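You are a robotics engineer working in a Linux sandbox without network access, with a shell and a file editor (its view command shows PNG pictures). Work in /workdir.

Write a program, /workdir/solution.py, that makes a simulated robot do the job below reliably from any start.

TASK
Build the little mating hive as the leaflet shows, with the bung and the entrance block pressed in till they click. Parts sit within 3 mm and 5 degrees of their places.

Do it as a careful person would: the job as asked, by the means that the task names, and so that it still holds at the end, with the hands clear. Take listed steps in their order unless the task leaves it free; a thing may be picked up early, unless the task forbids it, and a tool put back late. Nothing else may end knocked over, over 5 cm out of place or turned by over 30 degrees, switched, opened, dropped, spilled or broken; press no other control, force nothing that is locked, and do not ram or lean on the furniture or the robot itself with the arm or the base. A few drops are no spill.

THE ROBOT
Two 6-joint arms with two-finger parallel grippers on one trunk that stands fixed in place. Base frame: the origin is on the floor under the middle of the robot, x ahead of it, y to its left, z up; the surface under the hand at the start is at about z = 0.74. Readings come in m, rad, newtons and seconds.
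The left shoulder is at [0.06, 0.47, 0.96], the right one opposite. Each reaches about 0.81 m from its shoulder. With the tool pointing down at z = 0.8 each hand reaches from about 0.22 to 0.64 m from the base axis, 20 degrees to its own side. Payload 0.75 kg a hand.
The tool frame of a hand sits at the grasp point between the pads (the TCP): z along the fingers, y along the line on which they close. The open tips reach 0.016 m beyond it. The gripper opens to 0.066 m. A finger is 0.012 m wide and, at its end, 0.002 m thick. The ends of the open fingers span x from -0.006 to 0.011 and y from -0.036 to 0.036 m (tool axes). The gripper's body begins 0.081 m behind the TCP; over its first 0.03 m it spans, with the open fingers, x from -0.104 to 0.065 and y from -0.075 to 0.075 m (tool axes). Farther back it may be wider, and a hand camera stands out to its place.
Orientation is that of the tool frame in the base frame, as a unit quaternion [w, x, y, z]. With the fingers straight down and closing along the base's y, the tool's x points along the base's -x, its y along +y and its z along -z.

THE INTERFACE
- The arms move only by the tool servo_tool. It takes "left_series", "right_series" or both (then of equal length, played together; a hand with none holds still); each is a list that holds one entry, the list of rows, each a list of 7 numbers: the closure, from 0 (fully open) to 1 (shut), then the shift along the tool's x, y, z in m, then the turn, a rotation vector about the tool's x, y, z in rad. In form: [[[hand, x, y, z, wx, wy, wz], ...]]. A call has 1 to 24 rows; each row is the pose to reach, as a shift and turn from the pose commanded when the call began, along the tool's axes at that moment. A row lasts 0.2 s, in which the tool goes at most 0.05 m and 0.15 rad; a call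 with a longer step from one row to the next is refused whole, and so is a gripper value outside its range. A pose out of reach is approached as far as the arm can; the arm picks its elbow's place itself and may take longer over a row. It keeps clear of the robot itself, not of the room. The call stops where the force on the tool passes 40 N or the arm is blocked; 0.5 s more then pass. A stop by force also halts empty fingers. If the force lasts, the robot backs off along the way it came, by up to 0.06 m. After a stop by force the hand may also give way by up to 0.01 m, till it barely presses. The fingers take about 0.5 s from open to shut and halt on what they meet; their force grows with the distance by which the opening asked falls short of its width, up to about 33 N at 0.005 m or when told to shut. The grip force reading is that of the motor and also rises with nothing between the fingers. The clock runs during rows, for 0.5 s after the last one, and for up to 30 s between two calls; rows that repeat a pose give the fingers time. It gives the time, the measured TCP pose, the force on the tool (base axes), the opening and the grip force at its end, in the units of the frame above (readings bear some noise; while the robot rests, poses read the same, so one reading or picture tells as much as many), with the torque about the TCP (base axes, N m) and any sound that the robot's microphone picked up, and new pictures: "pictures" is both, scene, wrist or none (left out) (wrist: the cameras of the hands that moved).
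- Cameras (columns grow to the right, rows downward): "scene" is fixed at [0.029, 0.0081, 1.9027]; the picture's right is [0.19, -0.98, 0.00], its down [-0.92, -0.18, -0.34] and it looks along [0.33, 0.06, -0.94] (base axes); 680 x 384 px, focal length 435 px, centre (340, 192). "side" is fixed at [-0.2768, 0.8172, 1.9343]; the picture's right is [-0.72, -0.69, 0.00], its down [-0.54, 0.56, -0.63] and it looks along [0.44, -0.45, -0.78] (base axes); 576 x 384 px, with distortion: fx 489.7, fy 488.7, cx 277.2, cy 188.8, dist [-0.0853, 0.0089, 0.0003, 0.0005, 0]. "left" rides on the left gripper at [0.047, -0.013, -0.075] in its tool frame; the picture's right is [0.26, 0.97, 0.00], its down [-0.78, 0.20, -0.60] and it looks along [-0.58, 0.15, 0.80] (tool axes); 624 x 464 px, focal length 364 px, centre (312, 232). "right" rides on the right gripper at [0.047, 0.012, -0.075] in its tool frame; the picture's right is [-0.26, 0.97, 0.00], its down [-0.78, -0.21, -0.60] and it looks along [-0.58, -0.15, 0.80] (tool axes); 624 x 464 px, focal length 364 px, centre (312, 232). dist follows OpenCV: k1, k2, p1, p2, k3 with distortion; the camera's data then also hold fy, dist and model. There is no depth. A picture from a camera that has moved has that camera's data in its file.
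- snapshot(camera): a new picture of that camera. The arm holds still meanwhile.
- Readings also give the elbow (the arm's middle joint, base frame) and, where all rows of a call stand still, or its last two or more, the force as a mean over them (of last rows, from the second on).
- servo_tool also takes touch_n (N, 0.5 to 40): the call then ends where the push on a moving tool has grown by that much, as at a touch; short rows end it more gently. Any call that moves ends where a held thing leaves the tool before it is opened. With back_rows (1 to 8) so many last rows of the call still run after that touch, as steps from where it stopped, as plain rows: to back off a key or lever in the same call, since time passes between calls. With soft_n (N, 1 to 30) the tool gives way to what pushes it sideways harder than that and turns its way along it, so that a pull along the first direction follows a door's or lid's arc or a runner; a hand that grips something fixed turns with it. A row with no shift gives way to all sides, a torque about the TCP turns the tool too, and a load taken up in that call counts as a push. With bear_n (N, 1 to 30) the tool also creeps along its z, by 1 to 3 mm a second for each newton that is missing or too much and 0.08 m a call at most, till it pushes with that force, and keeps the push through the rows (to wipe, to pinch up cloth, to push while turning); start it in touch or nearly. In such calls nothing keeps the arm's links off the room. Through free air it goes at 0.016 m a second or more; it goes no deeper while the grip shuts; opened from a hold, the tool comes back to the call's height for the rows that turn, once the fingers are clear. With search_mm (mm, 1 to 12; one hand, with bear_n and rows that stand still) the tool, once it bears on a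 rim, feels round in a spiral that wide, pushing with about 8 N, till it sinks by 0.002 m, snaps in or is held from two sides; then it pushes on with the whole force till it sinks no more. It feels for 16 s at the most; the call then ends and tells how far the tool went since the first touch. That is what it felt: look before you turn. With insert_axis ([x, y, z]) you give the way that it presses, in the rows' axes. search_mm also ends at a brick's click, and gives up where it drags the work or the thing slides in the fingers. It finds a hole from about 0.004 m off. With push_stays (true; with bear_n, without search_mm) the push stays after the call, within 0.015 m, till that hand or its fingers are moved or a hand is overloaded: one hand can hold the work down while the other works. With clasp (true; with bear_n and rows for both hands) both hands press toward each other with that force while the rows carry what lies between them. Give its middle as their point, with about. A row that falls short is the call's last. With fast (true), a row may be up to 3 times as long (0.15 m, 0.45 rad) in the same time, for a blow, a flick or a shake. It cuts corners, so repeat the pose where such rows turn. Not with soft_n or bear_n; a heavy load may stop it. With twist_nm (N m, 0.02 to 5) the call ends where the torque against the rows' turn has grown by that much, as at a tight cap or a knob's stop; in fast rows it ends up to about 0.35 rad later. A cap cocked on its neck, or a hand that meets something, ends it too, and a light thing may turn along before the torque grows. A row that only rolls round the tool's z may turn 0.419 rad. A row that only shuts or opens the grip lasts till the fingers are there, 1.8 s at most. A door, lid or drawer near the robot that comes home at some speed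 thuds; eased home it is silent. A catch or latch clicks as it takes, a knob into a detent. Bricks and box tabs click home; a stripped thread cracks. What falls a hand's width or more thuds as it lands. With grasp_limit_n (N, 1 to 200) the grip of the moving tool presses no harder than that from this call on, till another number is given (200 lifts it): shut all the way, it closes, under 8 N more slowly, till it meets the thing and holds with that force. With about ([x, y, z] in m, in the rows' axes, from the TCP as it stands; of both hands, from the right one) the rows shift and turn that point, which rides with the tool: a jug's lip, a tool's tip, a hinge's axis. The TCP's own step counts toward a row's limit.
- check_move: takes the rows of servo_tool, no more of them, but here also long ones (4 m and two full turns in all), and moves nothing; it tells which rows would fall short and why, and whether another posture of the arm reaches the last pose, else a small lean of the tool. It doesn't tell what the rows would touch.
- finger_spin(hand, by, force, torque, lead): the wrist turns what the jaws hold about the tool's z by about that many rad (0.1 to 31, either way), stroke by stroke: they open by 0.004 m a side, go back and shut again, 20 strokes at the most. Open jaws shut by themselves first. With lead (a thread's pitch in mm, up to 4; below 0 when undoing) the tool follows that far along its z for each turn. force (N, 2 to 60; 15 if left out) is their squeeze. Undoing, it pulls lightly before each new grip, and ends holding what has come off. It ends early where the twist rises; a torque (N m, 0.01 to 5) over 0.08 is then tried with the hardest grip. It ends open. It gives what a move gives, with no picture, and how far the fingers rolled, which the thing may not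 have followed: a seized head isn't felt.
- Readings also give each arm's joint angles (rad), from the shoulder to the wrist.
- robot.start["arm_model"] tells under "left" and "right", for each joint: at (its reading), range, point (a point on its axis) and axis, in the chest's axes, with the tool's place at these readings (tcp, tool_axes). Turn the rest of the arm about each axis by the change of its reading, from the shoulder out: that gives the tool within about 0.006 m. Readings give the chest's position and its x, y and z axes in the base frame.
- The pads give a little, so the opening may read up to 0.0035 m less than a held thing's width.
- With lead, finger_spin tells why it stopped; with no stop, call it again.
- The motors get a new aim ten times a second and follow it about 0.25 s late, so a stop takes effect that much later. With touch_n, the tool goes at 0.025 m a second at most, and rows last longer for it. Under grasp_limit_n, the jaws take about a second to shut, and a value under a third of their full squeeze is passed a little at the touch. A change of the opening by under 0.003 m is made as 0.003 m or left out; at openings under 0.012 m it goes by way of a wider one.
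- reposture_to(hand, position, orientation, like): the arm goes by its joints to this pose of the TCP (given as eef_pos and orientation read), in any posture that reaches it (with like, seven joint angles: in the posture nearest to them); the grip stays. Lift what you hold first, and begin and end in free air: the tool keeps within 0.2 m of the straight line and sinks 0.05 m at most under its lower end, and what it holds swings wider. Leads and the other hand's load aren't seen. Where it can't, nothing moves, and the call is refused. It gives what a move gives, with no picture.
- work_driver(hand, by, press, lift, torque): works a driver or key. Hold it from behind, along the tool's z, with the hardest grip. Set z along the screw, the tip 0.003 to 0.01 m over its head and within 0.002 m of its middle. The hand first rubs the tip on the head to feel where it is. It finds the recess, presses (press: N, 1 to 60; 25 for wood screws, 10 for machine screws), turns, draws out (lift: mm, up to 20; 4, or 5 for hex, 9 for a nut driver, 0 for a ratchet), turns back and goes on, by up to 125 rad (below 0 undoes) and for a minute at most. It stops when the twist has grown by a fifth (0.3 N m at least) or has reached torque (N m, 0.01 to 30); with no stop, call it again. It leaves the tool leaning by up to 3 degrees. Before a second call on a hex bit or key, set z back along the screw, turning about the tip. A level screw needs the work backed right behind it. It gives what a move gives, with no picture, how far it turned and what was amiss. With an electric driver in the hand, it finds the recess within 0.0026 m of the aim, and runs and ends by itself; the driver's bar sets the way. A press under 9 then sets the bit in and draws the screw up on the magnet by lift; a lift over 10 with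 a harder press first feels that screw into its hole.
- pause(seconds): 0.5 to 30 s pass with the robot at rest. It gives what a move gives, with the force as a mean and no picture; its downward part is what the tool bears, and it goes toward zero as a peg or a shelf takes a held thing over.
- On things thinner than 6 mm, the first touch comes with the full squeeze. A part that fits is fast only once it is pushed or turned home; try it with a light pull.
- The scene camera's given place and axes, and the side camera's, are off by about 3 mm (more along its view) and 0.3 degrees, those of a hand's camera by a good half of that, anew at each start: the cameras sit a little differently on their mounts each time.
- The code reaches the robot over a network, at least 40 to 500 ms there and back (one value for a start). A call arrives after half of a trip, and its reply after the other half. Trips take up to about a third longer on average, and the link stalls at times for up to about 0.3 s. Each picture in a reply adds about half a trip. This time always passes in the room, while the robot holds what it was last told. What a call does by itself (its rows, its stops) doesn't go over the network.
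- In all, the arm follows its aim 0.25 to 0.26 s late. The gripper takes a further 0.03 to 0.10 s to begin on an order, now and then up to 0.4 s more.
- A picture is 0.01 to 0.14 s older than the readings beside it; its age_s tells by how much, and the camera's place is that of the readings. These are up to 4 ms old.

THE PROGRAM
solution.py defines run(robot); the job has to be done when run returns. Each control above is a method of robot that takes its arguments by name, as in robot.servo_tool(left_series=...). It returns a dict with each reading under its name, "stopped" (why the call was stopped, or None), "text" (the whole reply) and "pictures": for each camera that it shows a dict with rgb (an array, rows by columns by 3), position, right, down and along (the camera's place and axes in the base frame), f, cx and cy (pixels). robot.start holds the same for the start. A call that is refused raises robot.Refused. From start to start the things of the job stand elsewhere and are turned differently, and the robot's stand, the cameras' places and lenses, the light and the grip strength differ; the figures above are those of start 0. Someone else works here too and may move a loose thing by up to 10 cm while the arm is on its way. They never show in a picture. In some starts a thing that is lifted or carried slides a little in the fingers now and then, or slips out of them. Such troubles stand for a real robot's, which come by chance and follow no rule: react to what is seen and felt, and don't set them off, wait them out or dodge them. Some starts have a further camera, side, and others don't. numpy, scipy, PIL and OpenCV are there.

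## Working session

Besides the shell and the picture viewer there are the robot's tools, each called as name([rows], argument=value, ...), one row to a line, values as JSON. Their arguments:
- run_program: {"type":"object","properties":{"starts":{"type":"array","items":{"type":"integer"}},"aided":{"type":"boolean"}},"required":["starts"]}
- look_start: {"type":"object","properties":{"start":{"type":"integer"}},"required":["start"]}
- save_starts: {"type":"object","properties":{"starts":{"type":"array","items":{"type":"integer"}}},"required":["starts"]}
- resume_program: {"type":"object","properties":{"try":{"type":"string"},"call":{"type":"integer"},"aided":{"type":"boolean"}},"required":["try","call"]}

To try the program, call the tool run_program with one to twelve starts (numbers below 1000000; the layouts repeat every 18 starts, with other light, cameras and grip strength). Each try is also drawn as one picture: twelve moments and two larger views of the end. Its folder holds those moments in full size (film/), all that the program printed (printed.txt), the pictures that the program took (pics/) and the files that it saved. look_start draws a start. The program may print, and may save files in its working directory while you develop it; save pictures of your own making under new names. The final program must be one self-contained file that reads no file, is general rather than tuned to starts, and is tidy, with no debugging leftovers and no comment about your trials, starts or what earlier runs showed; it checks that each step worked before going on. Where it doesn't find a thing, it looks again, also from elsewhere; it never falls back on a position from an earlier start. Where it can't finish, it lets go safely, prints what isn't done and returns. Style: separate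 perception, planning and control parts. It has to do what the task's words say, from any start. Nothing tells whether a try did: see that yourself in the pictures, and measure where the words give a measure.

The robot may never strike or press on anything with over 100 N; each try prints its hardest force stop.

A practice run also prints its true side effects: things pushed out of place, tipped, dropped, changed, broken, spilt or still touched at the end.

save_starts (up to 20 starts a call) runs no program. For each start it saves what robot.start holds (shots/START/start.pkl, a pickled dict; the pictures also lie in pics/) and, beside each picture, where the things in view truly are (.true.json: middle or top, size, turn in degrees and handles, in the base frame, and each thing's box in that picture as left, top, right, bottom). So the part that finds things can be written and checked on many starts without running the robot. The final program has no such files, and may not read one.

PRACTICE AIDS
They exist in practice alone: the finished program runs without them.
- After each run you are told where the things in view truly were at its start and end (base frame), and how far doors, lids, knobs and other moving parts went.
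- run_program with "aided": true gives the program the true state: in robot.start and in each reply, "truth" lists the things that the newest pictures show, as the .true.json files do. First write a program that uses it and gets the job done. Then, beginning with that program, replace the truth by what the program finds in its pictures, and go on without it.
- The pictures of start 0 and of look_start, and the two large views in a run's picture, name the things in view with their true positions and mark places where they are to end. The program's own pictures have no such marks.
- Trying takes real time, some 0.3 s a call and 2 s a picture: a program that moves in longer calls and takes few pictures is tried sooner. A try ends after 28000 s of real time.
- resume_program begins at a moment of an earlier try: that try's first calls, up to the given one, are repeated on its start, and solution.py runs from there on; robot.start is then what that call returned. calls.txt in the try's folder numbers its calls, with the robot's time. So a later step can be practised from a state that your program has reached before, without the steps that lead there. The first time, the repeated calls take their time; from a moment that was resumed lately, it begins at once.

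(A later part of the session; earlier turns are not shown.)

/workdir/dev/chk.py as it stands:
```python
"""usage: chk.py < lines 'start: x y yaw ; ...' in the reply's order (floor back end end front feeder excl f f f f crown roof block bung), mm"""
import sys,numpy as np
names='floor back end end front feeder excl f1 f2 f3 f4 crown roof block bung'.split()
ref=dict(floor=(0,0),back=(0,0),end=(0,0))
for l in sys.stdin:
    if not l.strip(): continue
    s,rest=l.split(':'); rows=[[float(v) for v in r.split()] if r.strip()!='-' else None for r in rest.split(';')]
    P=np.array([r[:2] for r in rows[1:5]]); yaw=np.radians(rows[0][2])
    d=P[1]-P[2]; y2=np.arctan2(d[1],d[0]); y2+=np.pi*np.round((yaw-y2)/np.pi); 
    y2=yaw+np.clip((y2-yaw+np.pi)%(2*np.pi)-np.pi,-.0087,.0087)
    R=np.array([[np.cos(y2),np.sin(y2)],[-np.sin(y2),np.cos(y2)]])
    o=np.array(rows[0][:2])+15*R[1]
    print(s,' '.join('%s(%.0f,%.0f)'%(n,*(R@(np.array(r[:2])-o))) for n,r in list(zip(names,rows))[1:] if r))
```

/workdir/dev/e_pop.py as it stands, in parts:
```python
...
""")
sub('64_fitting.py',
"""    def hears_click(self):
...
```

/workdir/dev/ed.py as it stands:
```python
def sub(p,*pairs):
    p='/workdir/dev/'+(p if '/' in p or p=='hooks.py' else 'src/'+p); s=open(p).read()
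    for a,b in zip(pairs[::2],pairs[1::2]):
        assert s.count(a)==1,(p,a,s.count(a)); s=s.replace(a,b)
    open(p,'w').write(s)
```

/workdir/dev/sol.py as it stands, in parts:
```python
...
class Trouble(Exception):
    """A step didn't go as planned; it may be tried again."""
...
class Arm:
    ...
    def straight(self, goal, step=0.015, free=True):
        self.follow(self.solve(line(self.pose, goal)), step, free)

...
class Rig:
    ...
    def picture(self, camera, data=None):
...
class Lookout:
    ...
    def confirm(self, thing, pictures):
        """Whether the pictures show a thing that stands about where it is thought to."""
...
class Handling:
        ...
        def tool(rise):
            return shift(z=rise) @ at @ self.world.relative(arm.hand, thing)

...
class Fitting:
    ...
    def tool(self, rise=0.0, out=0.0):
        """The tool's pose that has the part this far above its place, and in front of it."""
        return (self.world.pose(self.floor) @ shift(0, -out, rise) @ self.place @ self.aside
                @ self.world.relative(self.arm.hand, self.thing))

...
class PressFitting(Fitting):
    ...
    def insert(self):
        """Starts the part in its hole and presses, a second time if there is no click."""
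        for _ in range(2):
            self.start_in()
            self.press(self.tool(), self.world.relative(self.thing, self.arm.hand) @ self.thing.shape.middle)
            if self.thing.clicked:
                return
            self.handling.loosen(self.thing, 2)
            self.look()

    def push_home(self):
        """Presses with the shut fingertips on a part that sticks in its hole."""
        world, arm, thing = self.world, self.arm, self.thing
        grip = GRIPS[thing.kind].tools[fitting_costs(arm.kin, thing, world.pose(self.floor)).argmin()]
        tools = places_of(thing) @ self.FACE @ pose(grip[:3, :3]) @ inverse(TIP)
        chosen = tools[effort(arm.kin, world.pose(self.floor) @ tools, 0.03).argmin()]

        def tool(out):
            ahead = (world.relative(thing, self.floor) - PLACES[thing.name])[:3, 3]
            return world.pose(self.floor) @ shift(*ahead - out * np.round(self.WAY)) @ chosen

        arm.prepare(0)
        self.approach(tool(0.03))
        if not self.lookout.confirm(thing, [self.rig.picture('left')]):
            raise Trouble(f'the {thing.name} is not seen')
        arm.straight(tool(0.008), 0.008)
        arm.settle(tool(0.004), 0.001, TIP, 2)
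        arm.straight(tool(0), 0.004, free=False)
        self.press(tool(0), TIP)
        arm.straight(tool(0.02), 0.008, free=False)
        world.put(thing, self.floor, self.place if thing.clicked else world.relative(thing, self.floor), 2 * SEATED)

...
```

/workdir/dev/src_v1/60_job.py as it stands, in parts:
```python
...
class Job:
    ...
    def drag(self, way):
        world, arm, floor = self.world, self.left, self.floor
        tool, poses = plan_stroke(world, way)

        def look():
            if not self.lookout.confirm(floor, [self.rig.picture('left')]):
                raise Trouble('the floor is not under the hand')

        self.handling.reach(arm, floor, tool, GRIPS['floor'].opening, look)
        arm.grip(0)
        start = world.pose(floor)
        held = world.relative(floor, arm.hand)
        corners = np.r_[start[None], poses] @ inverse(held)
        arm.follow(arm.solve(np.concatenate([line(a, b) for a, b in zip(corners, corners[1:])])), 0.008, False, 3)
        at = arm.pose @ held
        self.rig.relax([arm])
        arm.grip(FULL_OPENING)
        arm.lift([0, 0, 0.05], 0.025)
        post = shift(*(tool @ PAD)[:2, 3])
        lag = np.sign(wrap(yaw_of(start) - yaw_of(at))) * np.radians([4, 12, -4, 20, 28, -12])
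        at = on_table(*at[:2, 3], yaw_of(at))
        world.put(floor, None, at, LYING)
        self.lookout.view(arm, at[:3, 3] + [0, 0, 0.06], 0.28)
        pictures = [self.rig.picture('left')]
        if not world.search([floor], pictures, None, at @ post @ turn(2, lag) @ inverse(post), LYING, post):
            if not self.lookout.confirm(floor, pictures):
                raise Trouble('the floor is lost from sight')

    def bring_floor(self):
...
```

```bash
cd /workdir/dev; cat > e_pop2.py <<'EOF'
from ed import sub
sub('64_fitting.py',
"""        if not self.lookout.confirm(thing, [self.rig.picture('left')]):
            raise Trouble(f'the {thing.name} is not seen')
        arm.straight(tool(0.008), 0.008)
""", """        pictures = [self.rig.picture('left')]
        if not (self.lookout.confirm(thing, pictures) or self.lookout.confirm(self.floor, pictures)):
            raise Trouble(f'the {thing.name} is not seen')
        arm.straight(tool(0.008), 0.008)
""",
'''"""Starts the part in its hole and presses, a second time if there is no click."""''',
'''"""Starts the part in its hole and presses, a second time if it does not click or pops out again."""''')
EOF
python e_pop2.py; cd ..; dev/build.sh; python -m py_compile solution.py; python dev/lint.py; awk 'length>120' solution.py | wc -l; cmp solution.py dev/sol.py; cp -r dev/src dev/src_062
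```

```text
no doc shift 45 2
no doc mm 49 2
no doc inverse 53 3
no doc apply 58 2
no doc to_vector 67 2
no doc blend 76 3
no doc yaw_of 96 2
no doc wrap 100 2
no doc on_table 104 2
no doc floor_shape 201 8
no doc long_wall_shape 211 6
no doc rack_shape 219 4
no doc holder_shape 225 4
no doc frame_shape 231 5
no doc gripper_boxes 310 4
no doc crosses_hull 473 5
no doc crosses_rounds 480 9
no doc is_in_way 1562 2
no doc run 3109 7
no doc forward 335 2
no doc edge_gap 440 3
no doc share 550 3
no doc is_plausible 554 2
no doc other 582 2
no doc known 585 2
no doc lying 588 2
no doc correction 601 3
no doc joints 605 2
no doc pose 608 7
no doc relative 616 2
no doc camera 624 5
no doc forget 636 4
no doc doubt 641 3
no doc _layer 906 5
no doc allowed 1006 4
no doc add 1078 2
no doc add_arm 1081 2
no doc pair_costs 1218 2
no doc cells 1389 2
no doc merit 1576 3
no doc way 1580 2
no doc _edges 1678 3
no doc pair_costs 1683 2
no doc is_pressing 1834 2
no doc q 1838 2
no doc pose 1842 2
no doc solve 1845 5
no doc follow 1880 6
no doc straight 1887 2
no doc grip 1936 3
no doc picture 2014 10
no doc free_arms 2049 2
no doc nearest_arm 2052 2
no doc park 2055 3
no doc survey 2059 3
no doc view_thing 2201 4
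no doc has_slipped 2401 2
no doc free_and_holding 2491 2
no doc lower 2645 4
no doc fit 2708 4
unused arg backing force
no doc look 2801 3
no doc place 2806 2
no doc has_entered 2809 3
no doc start_in 2813 7
no doc place 2830 2
no doc backing 2854 3
no doc look 2858 2
no doc hover 2861 2
no doc approach 2864 4
no doc has_entered 2869 3
no doc start_in 2887 7
no doc draw_out 2895 3
no doc stand_down 2899 6
no doc is_done 2920 4
no doc to_do 2925 2
no doc held 2928 2
no doc scores 524 5
no doc share 779 2
no doc shows 862 5
no doc extent 930 4
no doc allowed 2069 4
no doc look 2374 3
no doc search 2415 2
no doc tool 2479 2
no doc look 2506 2
no doc tool 2758 3
no doc brace 2842 2
0
```

run_program(starts=[96,97,98,99,100,101,102,103,104,105,106,107])

```text
start 96: the program ran to its end; ended at 1337 s after 886 calls; force stops 0; side effects: none; picture: runs/062_start96/film.png
truly, at the start (base frame, m): hive floor middle [0.58, 0.114, 0.81], turned 5.0 degrees; blue back wall middle [0.628, 0.427, 0.798], turned -93.0 degrees; white end wall middle [0.523, 0.5, 0.798], turned -93.0 degrees; white end wall middle [0.517, 0.364, 0.798], turned -93.0 degrees; yellow front wall middle [0.58, 0.429, 0.798], turned -93.0 degrees; green feeder middle [0.354, -0.011, 0.788], turned 65.0 degrees; white queen excluder middle [0.358, -0.34, 0.801], turned -97.0 degrees; small comb frame middle [0.38, -0.154, 0.805], turned -97.0 degrees; small comb frame middle [0.375, -0.2, 0.805], turned -97.0 degrees; small comb frame middle [0.369, -0.247, 0.805], turned -97.0 degrees; small comb frame middle [0.364, -0.294, 0.805], turned -97.0 degrees; crown board middle [0.365, 0.463, 0.751], turned -102.0 degrees; red hive roof middle [0.601, -0.139, 0.763], turned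 2.0 degrees; red entrance block middle [0.379, 0.105, 0.748], turned -102.0 degrees; feed hole bung middle [0.362, 0.178, 0.751], turned 124.0 degrees; comb holder middle [0.369, -0.247, 0.788], turned -97.0 degrees
truly, at the end (base frame, m): hive floor middle [0.392, 0.192, 0.81], turned -163.0 degrees; blue back wall middle [0.414, 0.124, 0.806], turned -163.0 degrees; white end wall middle [0.498, 0.209, 0.806], turned -73.0 degrees; white end wall middle [0.294, 0.146, 0.806], turned -73.0 degrees; yellow front wall middle [0.381, 0.23, 0.806], turned -163.0 degrees; green feeder middle [0.323, 0.155, 0.804], turned 17.0 degrees; white queen excluder middle [0.353, 0.163, 0.805], turned 17.0 degrees; small comb frame middle [0.377, 0.171, 0.809], turned -163.0 degrees; small comb frame middle [0.409, 0.18, 0.809], turned 17.0 degrees; small comb frame middle [0.441, 0.19, 0.809], turned 17.0 degrees; small comb frame middle [0.472, 0.2, 0.809], turned 17.0 degrees; crown board middle [0.397, 0.177, 0.867], turned -163.0 degrees; red hive roof middle [0.396, 0.178, 0.885], turned 17.0 degrees; red entrance block middle [0.378, 0.242, 0.764], turned -163.0 degrees; feed hole bung middle [0.323, 0.154, 0.867], turned -39.0 degrees
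The hive is built.

start 97: the program ran to its end; ended at 1449 s after 959 calls; force stops 1, the hardest at 40 N; side effects: none; picture: runs/062_start97/film.png
truly, at the start (base frame, m): hive floor middle [0.525, 0.044, 0.81], turned -118.0 degrees; blue back wall middle [0.697, 0.345, 0.798], turned -98.0 degrees; white end wall middle [0.6, 0.428, 0.798], turned -98.0 degrees; white end wall middle [0.581, 0.293, 0.798], turned -98.0 degrees; yellow front wall middle [0.65, 0.352, 0.798], turned -98.0 degrees; green feeder middle [0.299, -0.026, 0.788], turned -3.0 degrees; white queen excluder middle [0.346, -0.368, 0.801], turned -93.0 degrees; small comb frame middle [0.354, -0.18, 0.805], turned -93.0 degrees; small comb frame middle [0.352, -0.227, 0.805], turned -93.0 degrees; small comb frame middle [0.35, -0.274, 0.805], turned -93.0 degrees; small comb frame middle [0.348, -0.321, 0.805], turned -93.0 degrees; crown board middle [0.416, 0.425, 0.751], turned -98.0 degrees; red hive roof middle [0.575, -0.274, 0.763], turned -85.0 degrees; red entrance block middle [0.451, 0.257, 0.748], turned -58.0 degrees; feed hole bung middle [0.31, 0.059, 0.751], turned -109.0 degrees; comb holder middle [0.35, -0.274, 0.788], turned -93.0 degrees
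truly, at the end (base frame, m): hive floor middle [0.407, 0.182, 0.81], turned -175.0 degrees; blue back wall middle [0.413, 0.112, 0.806], turned -175.0 degrees; white end wall middle [0.514, 0.177, 0.806], turned 95.0 degrees; white end wall middle [0.303, 0.158, 0.806], turned -85.0 degrees; yellow front wall middle [0.403, 0.223, 0.806], turned -175.0 degrees; green feeder middle [0.331, 0.161, 0.804], turned -175.0 degrees; white queen excluder middle [0.362, 0.163, 0.805], turned -175.0 degrees; small comb frame middle [0.388, 0.166, 0.809], turned -175.0 degrees; small comb frame middle [0.42, 0.168, 0.809], turned 5.0 degrees; small comb frame middle [0.454, 0.171, 0.809], turned 5.0 degrees; small comb frame middle [0.486, 0.174, 0.809], turned 5.0 degrees; crown board middle [0.409, 0.168, 0.867], turned -175.0 degrees; red hive roof middle [0.409, 0.168, 0.885], turned 5.0 degrees; red entrance block middle [0.402, 0.235, 0.764], turned -175.0 degrees; feed hole bung middle [0.331, 0.162, 0.868], turned -84.0 degrees
the bung is not in its place.
stopped in row 6 (right hand): the held thing left the tool; the commanded pose is now the measured one.
The hive is built.

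start 98: the program ran to its end; ended at 1945 s after 1147 calls; force stops 0; side effects: none; picture: runs/062_start98/film.png
truly, at the start (base frame, m): hive floor middle [0.548, 0.042, 0.81], turned 20.0 degrees; blue back wall middle [0.689, 0.447, 0.798], turned -100.0 degrees; white end wall middle [0.595, 0.533, 0.798], turned -100.0 degrees; white end wall middle [0.57, 0.399, 0.798], turned -100.0 degrees; yellow front wall middle [0.642, 0.455, 0.798], turned -100.0 degrees; green feeder middle [0.308, 0.012, 0.788], turned 180.0 degrees; white queen excluder middle [0.349, -0.338, 0.801], turned -89.0 degrees; small comb frame middle [0.345, -0.15, 0.805], turned -89.0 degrees; small comb frame middle [0.346, -0.197, 0.805], turned -89.0 degrees; small comb frame middle [0.347, -0.244, 0.805], turned -89.0 degrees; small comb frame middle [0.348, -0.291, 0.805], turned -89.0 degrees; crown board middle [0.386, 0.405, 0.751], turned -97.0 degrees; red hive roof middle [0.538, -0.27, 0.763], turned 76.0 degrees; red entrance block middle [0.452, 0.231, 0.748], turned -60.0 degrees; feed hole bung middle [0.532, 0.246, 0.751], turned -107.0 degrees; comb holder middle [0.347, -0.244, 0.788], turned -89.0 degrees
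truly, at the end (base frame, m): hive floor middle [0.404, 0.17, 0.81], turned 179.0 degrees; blue back wall middle [0.403, 0.099, 0.806], turned 179.0 degrees; white end wall middle [0.511, 0.154, 0.806], turned 89.0 degrees; white end wall middle [0.297, 0.157, 0.806], turned -91.0 degrees; yellow front wall middle [0.405, 0.21, 0.806], turned 179.0 degrees; green feeder middle [0.325, 0.156, 0.804], turned -1.0 degrees; white queen excluder middle [0.357, 0.155, 0.805], turned 179.0 degrees; small comb frame middle [0.382, 0.156, 0.809], turned 179.0 degrees; small comb frame middle [0.416, 0.155, 0.809], turned -1.0 degrees; small comb frame middle [0.448, 0.154, 0.809], turned -1.0 degrees; small comb frame middle [0.481, 0.154, 0.809], turned -1.0 degrees; crown board middle [0.403, 0.156, 0.867], turned 179.0 degrees; red hive roof middle [0.404, 0.156, 0.885], turned 179.0 degrees; red entrance block middle [0.405, 0.222, 0.764], turned 179.0 degrees; feed hole bung middle [0.325, 0.157, 0.867], turned 179.0 degrees
the back wall does not go in.
the back wall catches on something.
the back wall catches on something.
out of the left arm's reach.
The hive is built.

start 99: the program ran to its end; ended at 1470 s after 873 calls; force stops 0; side effects: none; picture: runs/062_start99/film.png
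truly, at the start (base frame, m): hive floor middle [0.581, 0.036, 0.81], turned -159.0 degrees; blue back wall middle [0.621, 0.327, 0.798], turned -88.0 degrees; white end wall middle [0.511, 0.392, 0.798], turned -88.0 degrees; white end wall middle [0.516, 0.256, 0.798], turned -88.0 degrees; yellow front wall middle [0.573, 0.326, 0.798], turned -88.0 degrees; green feeder middle [0.357, 0.025, 0.788], turned 5.0 degrees; white queen excluder middle [0.358, -0.438, 0.801], turned -88.0 degrees; small comb frame middle [0.35, -0.25, 0.805], turned -88.0 degrees; small comb frame middle [0.352, -0.297, 0.805], turned -88.0 degrees; small comb frame middle [0.354, -0.344, 0.805], turned -88.0 degrees; small comb frame middle [0.356, -0.391, 0.805], turned -88.0 degrees; crown board middle [0.392, 0.39, 0.751], turned 100.0 degrees; red hive roof middle [0.592, -0.291, 0.763], turned 48.0 degrees; red entrance block middle [0.444, 0.215, 0.748], turned -92.0 degrees; feed hole bung middle [0.386, 0.131, 0.751], turned -163.0 degrees; comb holder middle [0.354, -0.344, 0.788], turned -88.0 degrees
truly, at the end (base frame, m): hive floor middle [0.381, 0.119, 0.81], turned 180.0 degrees; blue back wall middle [0.38, 0.048, 0.806], turned 180.0 degrees; white end wall middle [0.487, 0.103, 0.806], turned -90.0 degrees; white end wall middle [0.274, 0.105, 0.806], turned -90.0 degrees; yellow front wall middle [0.38, 0.159, 0.806], turned 180.0 degrees; white queen excluder middle [0.334, 0.103, 0.805], turned 180.0 degrees; small comb frame middle [0.36, 0.104, 0.809], turned 0.0 degrees; small comb frame middle [0.393, 0.103, 0.809], turned 180.0 degrees; small comb frame middle [0.425, 0.104, 0.809], turned 180.0 degrees; small comb frame middle [0.458, 0.103, 0.809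], turned -180.0 degrees; crown board middle [0.38, 0.105, 0.867], turned 180.0 degrees; red hive roof middle [0.381, 0.104, 0.885], turned 180.0 degrees; red entrance block middle [0.381, 0.171, 0.764], turned 180.0 degrees; feed hole bung middle [0.302, 0.105, 0.867], turned -36.0 degrees; comb holder middle [0.356, -0.349, 0.788], turned -88.0 degrees
The hive is built.

start 100: the program ran to its end; ended at 1617 s after 902 calls; force stops 0; side effects: none; picture: runs/062_start100/film.png
truly, at the start (base frame, m): hive floor middle [0.534, 0.01, 0.81], turned -114.0 degrees; blue back wall middle [0.588, 0.34, 0.798], turned -79.0 degrees; white end wall middle [0.469, 0.385, 0.798], turned -79.0 degrees; white end wall middle [0.496, 0.252, 0.798], turned -79.0 degrees; yellow front wall middle [0.541, 0.331, 0.798], turned -79.0 degrees; green feeder middle [0.257, -0.049, 0.788], turned -6.0 degrees; white queen excluder middle [0.332, -0.392, 0.801], turned -90.0 degrees; small comb frame middle [0.333, -0.204, 0.805], turned -90.0 degrees; small comb frame middle [0.333, -0.251, 0.805], turned -90.0 degrees; small comb frame middle [0.333, -0.298, 0.805], turned -90.0 degrees; small comb frame middle [0.332, -0.345, 0.805], turned -90.0 degrees; crown board middle [0.328, 0.355, 0.751], turned -76.0 degrees; red hive roof middle [0.547, -0.323, 0.763], turned 104.0 degrees; red entrance block middle [0.282, 0.139, 0.748], turned -62.0 degrees; feed hole bung middle [0.358, -0.102, 0.751], turned 42.0 degrees; comb holder middle [0.333, -0.298, 0.788], turned -90.0 degrees
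truly, at the end (base frame, m): hive floor middle [0.337, 0.114, 0.81], turned 179.0 degrees; blue back wall middle [0.337, 0.044, 0.806], turned 179.0 degrees; white end wall middle [0.444, 0.097, 0.806], turned -91.0 degrees; white end wall middle [0.231, 0.1, 0.806], turned -91.0 degrees; yellow front wall middle [0.338, 0.155, 0.806], turned 179.0 degrees; green feeder middle [0.261, 0.1, 0.804], turned 179.0 degrees; white queen excluder middle [0.291, 0.099, 0.805], turned 179.0 degrees; small comb frame middle [0.316, 0.098, 0.809], turned -1.0 degrees; small comb frame middle [0.35, 0.099, 0.809], turned -1.0 degrees; small comb frame middle [0.382, 0.098, 0.809], turned -1.0 degrees; small comb frame middle [0.415, 0.098, 0.809], turned 179.0 degrees; crown board middle [0.336, 0.1, 0.867], turned 179.0 degrees; red hive roof middle [0.337, 0.099, 0.885], turned 179.0 degrees; red entrance block middle [0.338, 0.167, 0.764], turned 179.0 degrees; feed hole bung middle [0.258, 0.102, 0.868], turned 105.0 degrees; comb holder middle [0.333, -0.298, 0.788], turned -90.0 degrees
the block is not in its place.
the bung is not in its place.
The hive is built.

start 101: the program ran to its end; ended at 1353 s after 885 calls; force stops 0; side effects: none; picture: runs/062_start101/film.png
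truly, at the start (base frame, m): hive floor middle [0.497, 0.069, 0.81], turned 80.0 degrees; blue back wall middle [0.552, 0.459, 0.798], turned -85.0 degrees; white end wall middle [0.439, 0.518, 0.798], turned -85.0 degrees; white end wall middle [0.451, 0.382, 0.798], turned -85.0 degrees; yellow front wall middle [0.505, 0.455, 0.798], turned -85.0 degrees; green feeder middle [0.299, 0.055, 0.788], turned 73.0 degrees; white queen excluder middle [0.289, -0.354, 0.801], turned -96.0 degrees; small comb frame middle [0.31, -0.167, 0.805], turned -96.0 degrees; small comb frame middle [0.305, -0.214, 0.805], turned -96.0 degrees; small comb frame middle [0.3, -0.26, 0.805], turned -96.0 degrees; small comb frame middle [0.294, -0.307, 0.805], turned -96.0 degrees; crown board middle [0.317, 0.404, 0.751], turned -87.0 degrees; red hive roof middle [0.492, -0.301, 0.763], turned 84.0 degrees; red entrance block middle [0.276, 0.223, 0.748], turned -91.0 degrees; feed hole bung middle [0.296, 0.161, 0.751], turned 16.0 degrees; comb holder middle [0.3, -0.26, 0.788], turned -96.0 degrees
truly, at the end (base frame, m): hive floor middle [0.336, 0.163, 0.81], turned 178.0 degrees; blue back wall middle [0.334, 0.093, 0.806], turned 178.0 degrees; white end wall middle [0.442, 0.144, 0.806], turned -92.0 degrees; white end wall middle [0.229, 0.153, 0.806], turned -93.0 degrees; yellow front wall middle [0.339, 0.204, 0.806], turned 178.0 degrees; green feeder middle [0.259, 0.152, 0.804], turned -2.0 degrees; white queen excluder middle [0.29, 0.149, 0.805], turned 178.0 degrees; small comb frame middle [0.316, 0.148, 0.809], turned 177.0 degrees; small comb frame middle [0.348, 0.148, 0.809], turned 178.0 degrees; small comb frame middle [0.382, 0.146, 0.809], turned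 -2.0 degrees; small comb frame middle [0.415, 0.145, 0.809], turned -2.0 degrees; crown board middle [0.337, 0.149, 0.867], turned 178.0 degrees; red hive roof middle [0.336, 0.148, 0.885], turned 178.0 degrees
The hive is built.

start 102: the program ran to its end; ended at 1656 s after 876 calls; force stops 0; side effects: none; picture: runs/062_start102/film.png
truly, at the start (base frame, m): hive floor middle [0.487, 0.097, 0.81], turned -76.0 degrees; blue back wall middle [0.491, 0.47, 0.798], turned -89.0 degrees; white end wall middle [0.382, 0.536, 0.798], turned -89.0 degrees; white end wall middle [0.384, 0.4, 0.798], turned -89.0 degrees; yellow front wall middle [0.443, 0.469, 0.798], turned -89.0 degrees; green feeder middle [0.25, -0.048, 0.788], turned -12.0 degrees; white queen excluder middle [0.255, -0.327, 0.801], turned -91.0 degrees; small comb frame middle [0.259, -0.139, 0.805], turned -91.0 degrees; small comb frame middle [0.258, -0.186, 0.805], turned -91.0 degrees; small comb frame middle [0.257, -0.233, 0.805], turned -91.0 degrees; small comb frame middle [0.256, -0.28, 0.805], turned -91.0 degrees; crown board middle [0.265, 0.419, 0.751], turned -80.0 degrees; red hive roof middle [0.471, -0.211, 0.763], turned -86.0 degrees; red entrance block middle [0.319, 0.246, 0.748], turned -88.0 degrees; feed hole bung middle [0.313, 0.1, 0.751], turned -97.0 degrees; comb holder middle [0.257, -0.233, 0.788], turned -91.0 degrees
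truly, at the end (base frame, m): hive floor middle [0.343, 0.137, 0.81], turned -178.0 degrees; blue back wall middle [0.346, 0.066, 0.806], turned -178.0 degrees; white end wall middle [0.451, 0.125, 0.806], turned -88.0 degrees; white end wall middle [0.237, 0.118, 0.806], turned -88.0 degrees; yellow front wall middle [0.342, 0.177, 0.806], turned -178.0 degrees; green feeder middle [0.266, 0.12, 0.804], turned -178.0 degrees; white queen excluder middle [0.297, 0.12, 0.805], turned -178.0 degrees; small comb frame middle [0.323, 0.121, 0.809], turned -178.0 degrees; small comb frame middle [0.356, 0.122, 0.809], turned 2.0 degrees; small comb frame middle [0.389, 0.122, 0.809], turned 2.0 degrees; small comb frame middle [0.422, 0.124, 0.809], turned 2.0 degrees; crown board middle [0.344, 0.123, 0.867], turned -178.0 degrees; red hive roof middle [0.344, 0.121, 0.885], turned 2.0 degrees; red entrance block middle [0.342, 0.189, 0.764], turned -178.0 degrees; feed hole bung middle [0.266, 0.12, 0.867], turned -156.0 degrees; board holder middle [0.438, 0.469, 0.751], turned -89.0 degrees
The hive is built.

start 103: the program ran to its end; ended at 1600 s after 1065 calls; force stops 0; side effects: none; picture: runs/062_start103/film.png
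truly, at the start (base frame, m): hive floor middle [0.584, 0.067, 0.81], turned -11.0 degrees; blue back wall middle [0.672, 0.333, 0.798], turned -100.0 degrees; white end wall middle [0.577, 0.418, 0.798], turned -100.0 degrees; white end wall middle [0.554, 0.284, 0.798], turned -100.0 degrees; yellow front wall middle [0.624, 0.341, 0.798], turned -100.0 degrees; green feeder middle [0.529, -0.126, 0.788], turned 68.0 degrees; white queen excluder middle [0.41, -0.429, 0.801], turned -84.0 degrees; small comb frame middle [0.39, -0.242, 0.805], turned -84.0 degrees; small comb frame middle [0.395, -0.289, 0.805], turned -84.0 degrees; small comb frame middle [0.4, -0.336, 0.805], turned -84.0 degrees; small comb frame middle [0.405, -0.383, 0.805], turned -84.0 degrees; crown board middle [0.404, 0.319, 0.751], turned -86.0 degrees; red hive roof middle [0.667, -0.36, 0.763], turned 82.0 degrees; red entrance block middle [0.369, 0.077, 0.748], turned -81.0 degrees; feed hole bung middle [0.409, -0.117, 0.751], turned 103.0 degrees; comb holder middle [0.4, -0.336, 0.788], turned -84.0 degrees
truly, at the end (base frame, m): hive floor middle [0.426, 0.151, 0.81], turned 179.0 degrees; blue back wall middle [0.425, 0.08, 0.806], turned 179.0 degrees; white end wall middle [0.533, 0.134, 0.806], turned -91.0 degrees; white end wall middle [0.319, 0.136, 0.806], turned -91.0 degrees; yellow front wall middle [0.426, 0.191, 0.806], turned 179.0 degrees; green feeder middle [0.348, 0.136, 0.804], turned 0.0 degrees; white queen excluder middle [0.379, 0.136, 0.805], turned 179.0 degrees; small comb frame middle [0.405, 0.135, 0.809], turned -1.0 degrees; small comb frame middle [0.437, 0.134, 0.809], turned -1.0 degrees; small comb frame middle [0.471, 0.135, 0.809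], turned 179.0 degrees; small comb frame middle [0.503, 0.134, 0.809], turned 179.0 degrees; crown board middle [0.426, 0.136, 0.867], turned 179.0 degrees; red hive roof middle [0.426, 0.135, 0.885], turned 179.0 degrees; red entrance block middle [0.426, 0.203, 0.764], turned 179.0 degrees; feed hole bung middle [0.348, 0.137, 0.868], turned -176.0 degrees; comb holder middle [0.401, -0.336, 0.788], turned -84.0 degrees
the feeder is not in its place.
The hive is built.

start 104: the program ran to its end; ended at 1323 s after 849 calls; force stops 0; side effects: none; picture: runs/062_start104/film.png
truly, at the start (base frame, m): hive floor middle [0.502, 0.212, 0.81], turned 2.0 degrees; blue back wall middle [0.58, 0.465, 0.798], turned -97.0 degrees; white end wall middle [0.481, 0.546, 0.798], turned -97.0 degrees; white end wall middle [0.465, 0.411, 0.798], turned -97.0 degrees; yellow front wall middle [0.533, 0.471, 0.798], turned -97.0 degrees; green feeder middle [0.294, 0.115, 0.788], turned 178.0 degrees; white queen excluder middle [0.331, -0.288, 0.801], turned -81.0 degrees; small comb frame middle [0.303, -0.102, 0.805], turned -81.0 degrees; small comb frame middle [0.31, -0.149, 0.805], turned -81.0 degrees; small comb frame middle [0.317, -0.195, 0.805], turned -81.0 degrees; small comb frame middle [0.324, -0.242, 0.805], turned -81.0 degrees; crown board middle [0.341, 0.479, 0.751], turned -94.0 degrees; red hive roof middle [0.543, -0.175, 0.763], turned -114.0 degrees; red entrance block middle [0.335, 0.232, 0.748], turned -104.0 degrees; feed hole bung middle [0.287, 0.32, 0.751], turned -15.0 degrees; comb holder middle [0.317, -0.195, 0.788], turned -81.0 degrees
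truly, at the end (base frame, m): hive floor middle [0.374, 0.2, 0.81], turned -162.0 degrees; blue back wall middle [0.395, 0.133, 0.806], turned -162.0 degrees; white end wall middle [0.48, 0.219, 0.806], turned -72.0 degrees; white end wall middle [0.277, 0.153, 0.806], turned -72.0 degrees; yellow front wall middle [0.361, 0.238, 0.806], turned -162.0 degrees; green feeder middle [0.304, 0.162, 0.804], turned -162.0 degrees; white queen excluder middle [0.334, 0.171, 0.805], turned -162.0 degrees; small comb frame middle [0.358, 0.179, 0.809], turned -162.0 degrees; small comb frame middle [0.39, 0.189, 0.809], turned -162.0 degrees; small comb frame middle [0.421, 0.2, 0.809], turned 18.0 degrees; small comb frame middle [0.452, 0.21, 0.809], turned 18.0 degrees; crown board middle [0.379, 0.186, 0.867], turned -161.0 degrees; red hive roof middle [0.379, 0.186, 0.885], turned -162.0 degrees; red entrance block middle [0.358, 0.25, 0.764], turned -162.0 degrees; feed hole bung middle [0.305, 0.161, 0.867], turned 19.0 degrees
The hive is built.

start 105: the program ran to its end; ended at 1764 s after 1115 calls; force stops 2, the hardest at 40 N; side effects: none; picture: runs/062_start105/film.png
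truly, at the start (base frame, m): hive floor middle [0.513, 0.021, 0.81], turned -33.0 degrees; blue back wall middle [0.552, 0.325, 0.798], turned -102.0 degrees; white end wall middle [0.461, 0.414, 0.798], turned -102.0 degrees; white end wall middle [0.432, 0.281, 0.798], turned -102.0 degrees; yellow front wall middle [0.505, 0.335, 0.798], turned -102.0 degrees; green feeder middle [0.293, -0.132, 0.788], turned -19.0 degrees; white queen excluder middle [0.341, -0.443, 0.801], turned -77.0 degrees; small comb frame middle [0.297, -0.26, 0.805], turned -77.0 degrees; small comb frame middle [0.308, -0.306, 0.805], turned -77.0 degrees; small comb frame middle [0.319, -0.351, 0.805], turned -77.0 degrees; small comb frame middle [0.33, -0.397, 0.805], turned -77.0 degrees; crown board middle [0.315, 0.333, 0.751], turned -85.0 degrees; red hive roof middle [0.615, -0.307, 0.763], turned -82.0 degrees; red entrance block middle [0.293, 0.154, 0.748], turned -71.0 degrees; feed hole bung middle [0.283, 0.053, 0.751], turned 174.0 degrees; comb holder middle [0.319, -0.351, 0.788], turned -77.0 degrees
truly, at the end (base frame, m): hive floor middle [0.357, 0.106, 0.81], turned -165.0 degrees; blue back wall middle [0.375, 0.038, 0.806], turned -165.0 degrees; white end wall middle [0.464, 0.118, 0.806], turned -75.0 degrees; white end wall middle [0.257, 0.064, 0.806], turned -75.0 degrees; yellow front wall middle [0.346, 0.145, 0.806], turned -165.0 degrees; green feeder middle [0.287, 0.071, 0.804], turned 15.0 degrees; white queen excluder middle [0.315, 0.08, 0.805], turned -165.0 degrees; small comb frame middle [0.341, 0.087, 0.809], turned -165.0 degrees; small comb frame middle [0.373, 0.094, 0.809], turned -165.0 degrees; small comb frame middle [0.404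, 0.102, 0.809], turned -166.0 degrees; small comb frame middle [0.436, 0.111, 0.809], turned -165.0 degrees; crown board middle [0.361, 0.092, 0.867], turned -165.0 degrees; red hive roof middle [0.361, 0.091, 0.885], turned 14.0 degrees; red entrance block middle [0.343, 0.157, 0.764], turned -165.0 degrees; feed hole bung middle [0.285, 0.073, 0.868], turned -166.0 degrees; comb holder middle [0.319, -0.351, 0.788], turned -77.0 degrees
the feeder is not in its place.
the feeder is not in its place.
the bung is not in its place.
The hive is built.

start 106: the program ran to its end; ended at 1870 s after 934 calls; force stops 0; side effects: none; picture: runs/062_start106/film.png
truly, at the start (base frame, m): hive floor middle [0.524, 0.05, 0.81], turned -172.0 degrees; blue back wall middle [0.635, 0.332, 0.798], turned -90.0 degrees; white end wall middle [0.527, 0.4, 0.798], turned -90.0 degrees; white end wall middle [0.527, 0.264, 0.798], turned -90.0 degrees; yellow front wall middle [0.587, 0.332, 0.798], turned -90.0 degrees; green feeder middle [0.349, -0.155, 0.788], turned -92.0 degrees; white queen excluder middle [0.322, -0.416, 0.801], turned -81.0 degrees; small comb frame middle [0.294, -0.23, 0.805], turned -81.0 degrees; small comb frame middle [0.301, -0.276, 0.805], turned -81.0 degrees; small comb frame middle [0.308, -0.323, 0.805], turned -81.0 degrees; small comb frame middle [0.315, -0.369, 0.805], turned -81.0 degrees; crown board middle [0.368, 0.327, 0.751], turned -66.0 degrees; red hive roof middle [0.567, -0.334, 0.763], turned 14.0 degrees; red entrance block middle [0.303, 0.114, 0.748], turned -98.0 degrees; feed hole bung middle [0.348, 0.009, 0.751], turned -104.0 degrees; comb holder middle [0.308, -0.323, 0.788], turned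 -81.0 degrees
truly, at the end (base frame, m): hive floor middle [0.342, 0.095, 0.81], turned 180.0 degrees; blue back wall middle [0.341, 0.024, 0.806], turned 180.0 degrees; white end wall middle [0.448, 0.078, 0.806], turned -90.0 degrees; white end wall middle [0.235, 0.08, 0.806], turned -91.0 degrees; yellow front wall middle [0.342, 0.135, 0.806], turned 180.0 degrees; green feeder middle [0.264, 0.08, 0.804], turned 180.0 degrees; white queen excluder middle [0.294, 0.079, 0.805], turned 179.0 degrees; small comb frame middle [0.32, 0.08, 0.809], turned -1.0 degrees; small comb frame middle [0.353, 0.079, 0.809], turned 179.0 degrees; small comb frame middle [0.386, 0.08, 0.809], turned 179.0 degrees; small comb frame middle [0.419, 0.078, 0.809], turned 179.0 degrees; crown board middle [0.342, 0.08, 0.867], turned 180.0 degrees; red hive roof middle [0.341, 0.079, 0.885], turned 180.0 degrees; red entrance block middle [0.342, 0.147, 0.764], turned 180.0 degrees; feed hole bung middle [0.264, 0.081, 0.868], turned 180.0 degrees; comb holder middle [0.301, -0.322, 0.788], turned -80.0 degrees
stopped in row 5 (right hand): the held thing left the tool; the commanded pose is now the measured one.
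stopped in row 5 (right hand): the held thing left the tool; the commanded pose is now the measured one.
The hive is built.

start 107: the program ran to its end; ended at 1495 s after 874 calls; force stops 0; side effects: none; picture: runs/062_start107/film.png
truly, at the start (base frame, m): hive floor middle [0.482, 0.053, 0.81], turned 77.0 degrees; blue back wall middle [0.609, 0.364, 0.798], turned -78.0 degrees; white end wall middle [0.489, 0.408, 0.798], turned -78.0 degrees; white end wall middle [0.517, 0.275, 0.798], turned -78.0 degrees; yellow front wall middle [0.562, 0.354, 0.798], turned -78.0 degrees; green feeder middle [0.298, -0.11, 0.788], turned -26.0 degrees; white queen excluder middle [0.297, -0.391, 0.801], turned -89.0 degrees; small comb frame middle [0.293, -0.203, 0.805], turned -89.0 degrees; small comb frame middle [0.294, -0.25, 0.805], turned -89.0 degrees; small comb frame middle [0.295, -0.297, 0.805], turned -89.0 degrees; small comb frame middle [0.296, -0.344, 0.805], turned -89.0 degrees; crown board middle [0.329, 0.439, 0.751], turned -70.0 degrees; red hive roof middle [0.522, -0.398, 0.763], turned 105.0 degrees; red entrance block middle [0.325, 0.206, 0.748], turned -99.0 degrees; feed hole bung middle [0.29, 0.073, 0.751], turned 150.0 degrees; comb holder middle [0.295, -0.297, 0.788], turned -89.0 degrees
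truly, at the end (base frame, m): hive floor middle [0.338, 0.166, 0.81], turned 177.0 degrees; blue back wall middle [0.334, 0.095, 0.806], turned 177.0 degrees; white end wall middle [0.444, 0.145, 0.806], turned -93.0 degrees; white end wall middle [0.231, 0.156, 0.806], turned -93.0 degrees; yellow front wall middle [0.34, 0.206, 0.806], turned 177.0 degrees; green feeder middle [0.26, 0.155, 0.804], turned 177.0 degrees; white queen excluder middle [0.29, 0.152, 0.805], turned 177.0 degrees; small comb frame middle [0.316, 0.152, 0.809], turned 177.0 degrees; small comb frame middle [0.35, 0.15, 0.809], turned 177.0 degrees; small comb frame middle [0.383, 0.148, 0.809], turned 177.0 degrees; small comb frame middle [0.415, 0.146, 0.809], turned 177.0 degrees; crown board middle [0.338, 0.152, 0.867], turned 177.0 degrees; red hive roof middle [0.338, 0.15, 0.885], turned -3.0 degrees; red entrance block middle [0.341, 0.218, 0.764], turned 177.0 degrees; feed hole bung middle [0.26, 0.156, 0.868], turned 98.0 degrees; comb holder middle [0.296, -0.296, 0.788], turned -89.0 degrees
The hive is built.
```

```bash
cd /workdir; cmp solution.py dev/sol.py && echo clean
python dev/chk.py <<'EOF'
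96: 392 192 -163;414 124;498 209;294 146;381 230;323 155;353 163;377 171;409 180;441 190;472 200;397 177;396 178;378 242;323 154
97: 407 182 -175;413 112;514 177;303 158;403 223;331 161;362 163;388 166;420 168;454 171;486 174;409 168;409 168;402 235;331 162
98: 404 170 179;403 99;511 154;297 157;405 210;325 156;357 155;382 156;416 155;448 154;481 154;403 156;404 156;405 222;325 157
99: 381 119 180;380 48;487 103;274 105;380 159;-;334 103;360 104;393 103;425 104;458 103;380 105;381 104;381 171;302 105
100: 337 114 179;337 44;444 97;231 100;338 155;261 100;291 99;316 98;350 99;382 98;415 98;336 100;337 99;338 167;258 102
101: 336 163 178;334 93;442 144;229 153;339 204;259 152;290 149;316 148;348 148;382 146;415 145;337 149;336 148;-;-
102: 343 137 -178;346 66;451 125;237 118;342 177;266 120;297 120;323 121;356 122;389 122;422 124;344 123;344 121;342 189;266 120
103: 426 151 179;425 80;533 134;319 136;426 191;348 136;379 136;405 135;437 134;471 135;503 134;426 136;426 135;426 203;348 137
104: 374 200 -162;395 133;480 219;277 153;361 238;304 162;334 171;358 179;390 189;421 200;452 210;379 186;379 186;358 250;305 161
105: 357 106 -165;375 38;464 118;257 64;346 145;287 71;315 80;341 87;373 94;404 102;436 111;361 92;361 91;343 157;285 73
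106: 342 95 180;341 24;448 78;235 80;342 135;264 80;294 79;320 80;353 79;386 80;419 78;342 80;341 79;342 147;264 81
107: 338 166 177;334 95;444 145;231 156;340 206;260 155;290 152;316 152;350 150;383 148;415 146;338 152;338 150;341 218;260 156
EOF
ls runs/062_start101/film runs/062_start99/film; ls runs/062_start101/pics | tail -12
```

```text
clean
96 back(-1,56) end(-106,0) end(107,0) front(-1,-55) feeder(77,-0) excl(46,1) f1(21,1) f2(-13,1) f3(-46,1) f4(-79,1) crown(-0,1) roof(0,-0) block(-1,-67) bung(77,1)
97 back(0,55) end(-106,-0) end(106,-0) front(0,-56) feeder(78,-1) excl(47,-0) f1(20,-1) f2(-12,0) f3(-46,0) f4(-78,0) crown(-1,-1) roof(-1,-1) block(0,-68) bung(77,-2)
98 back(0,56) end(-107,-1) end(107,-1) front(-0,-55) feeder(79,0) excl(47,1) f1(22,-1) f2(-12,-0) f3(-44,0) f4(-77,-0) crown(1,-1) roof(-0,-1) block(-0,-67) bung(79,-1)
99 back(0,56) end(-106,0) end(107,-0) front(1,-55) excl(47,1) f1(21,0) f2(-12,1) f3(-44,-0) f4(-77,0) crown(1,-1) roof(-0,-0) block(0,-67) bung(79,-0)
100 back(-1,55) end(-107,0) end(106,0) front(-0,-56) feeder(76,0) excl(46,1) f1(21,1) f2(-13,-0) f3(-45,0) f4(-78,-0) crown(1,-1) roof(-0,-0) block(-0,-68) bung(79,-2)
101 back(-1,55) end(-107,-0) end(106,-0) front(-1,-56) feeder(76,-1) excl(45,1) f1(19,1) f2(-13,-1) f3(-47,0) f4(-80,-0) crown(-2,-1) roof(-1,-0)
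102 back(-1,56) end(-108,1) end(107,1) front(-0,-55) feeder(78,-1) excl(47,0) f1(21,0) f2(-13,0) f3(-45,1) f4(-79,1) crown(-1,-1) roof(-0,1) block(-1,-67) bung(78,-1)
103 back(0,56) end(-107,1) end(107,1) front(0,-55) feeder(78,1) excl(47,0) f1(21,1) f2(-11,2) f3(-45,1) f4(-77,1) crown(-0,-0) roof(-0,1) block(0,-67) bung(78,-0)
104 back(1,55) end(-107,-0) end(107,-0) front(1,-55) feeder(78,-1) excl(47,0) f1(22,0) f2(-12,0) f3(-45,-0) f4(-77,-0) crown(-0,-0) roof(-0,-0) block(-0,-67) bung(78,1)
105 back(-0,55) end(-107,0) end(107,0) front(1,-56) feeder(77,1) excl(47,-0) f1(20,-1) f2(-12,1) f3(-44,1) f4(-78,0) crown(-0,-0) roof(-0,1) block(1,-68) bung(78,-1)
106 back(0,56) end(-106,1) end(107,1) front(0,-55) feeder(78,1) excl(48,1) f1(22,0) f2(-11,1) f3(-44,-0) f4(-77,1) crown(-0,-0) roof(1,1) block(0,-67) bung(78,-0)
107 back(0,56) end(-107,1) end(106,1) front(0,-55) feeder(77,0) excl(47,1) f1(21,0) f2(-13,0) f3(-46,1) f4(-78,1) crown(-1,-1) roof(-1,1) block(-0,-67) bung(77,-1)
runs/062_start101/film:
00_0s.png
01_58s.png
02_107s.png
03_213s.png
04_299s.png
05_415s.png
06_543s.png
07_622s.png
08_768s.png
09_954s.png
10_1139s.png
11_1353s.png

runs/062_start99/film:
00_0s.png
01_54s.png
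02_135s.png
03_204s.png
04_292s.png
05_423s.png
06_597s.png
07_723s.png
08_872s.png
09_1043s.png
10_1334s.png
11_1470s.png
914_left.json
914_left.png
915_right.json
915_right.png
923_left.json
923_left.png
924_right.json
924_right.png
928_left.json
928_left.png
929_right.json
929_right.png
```

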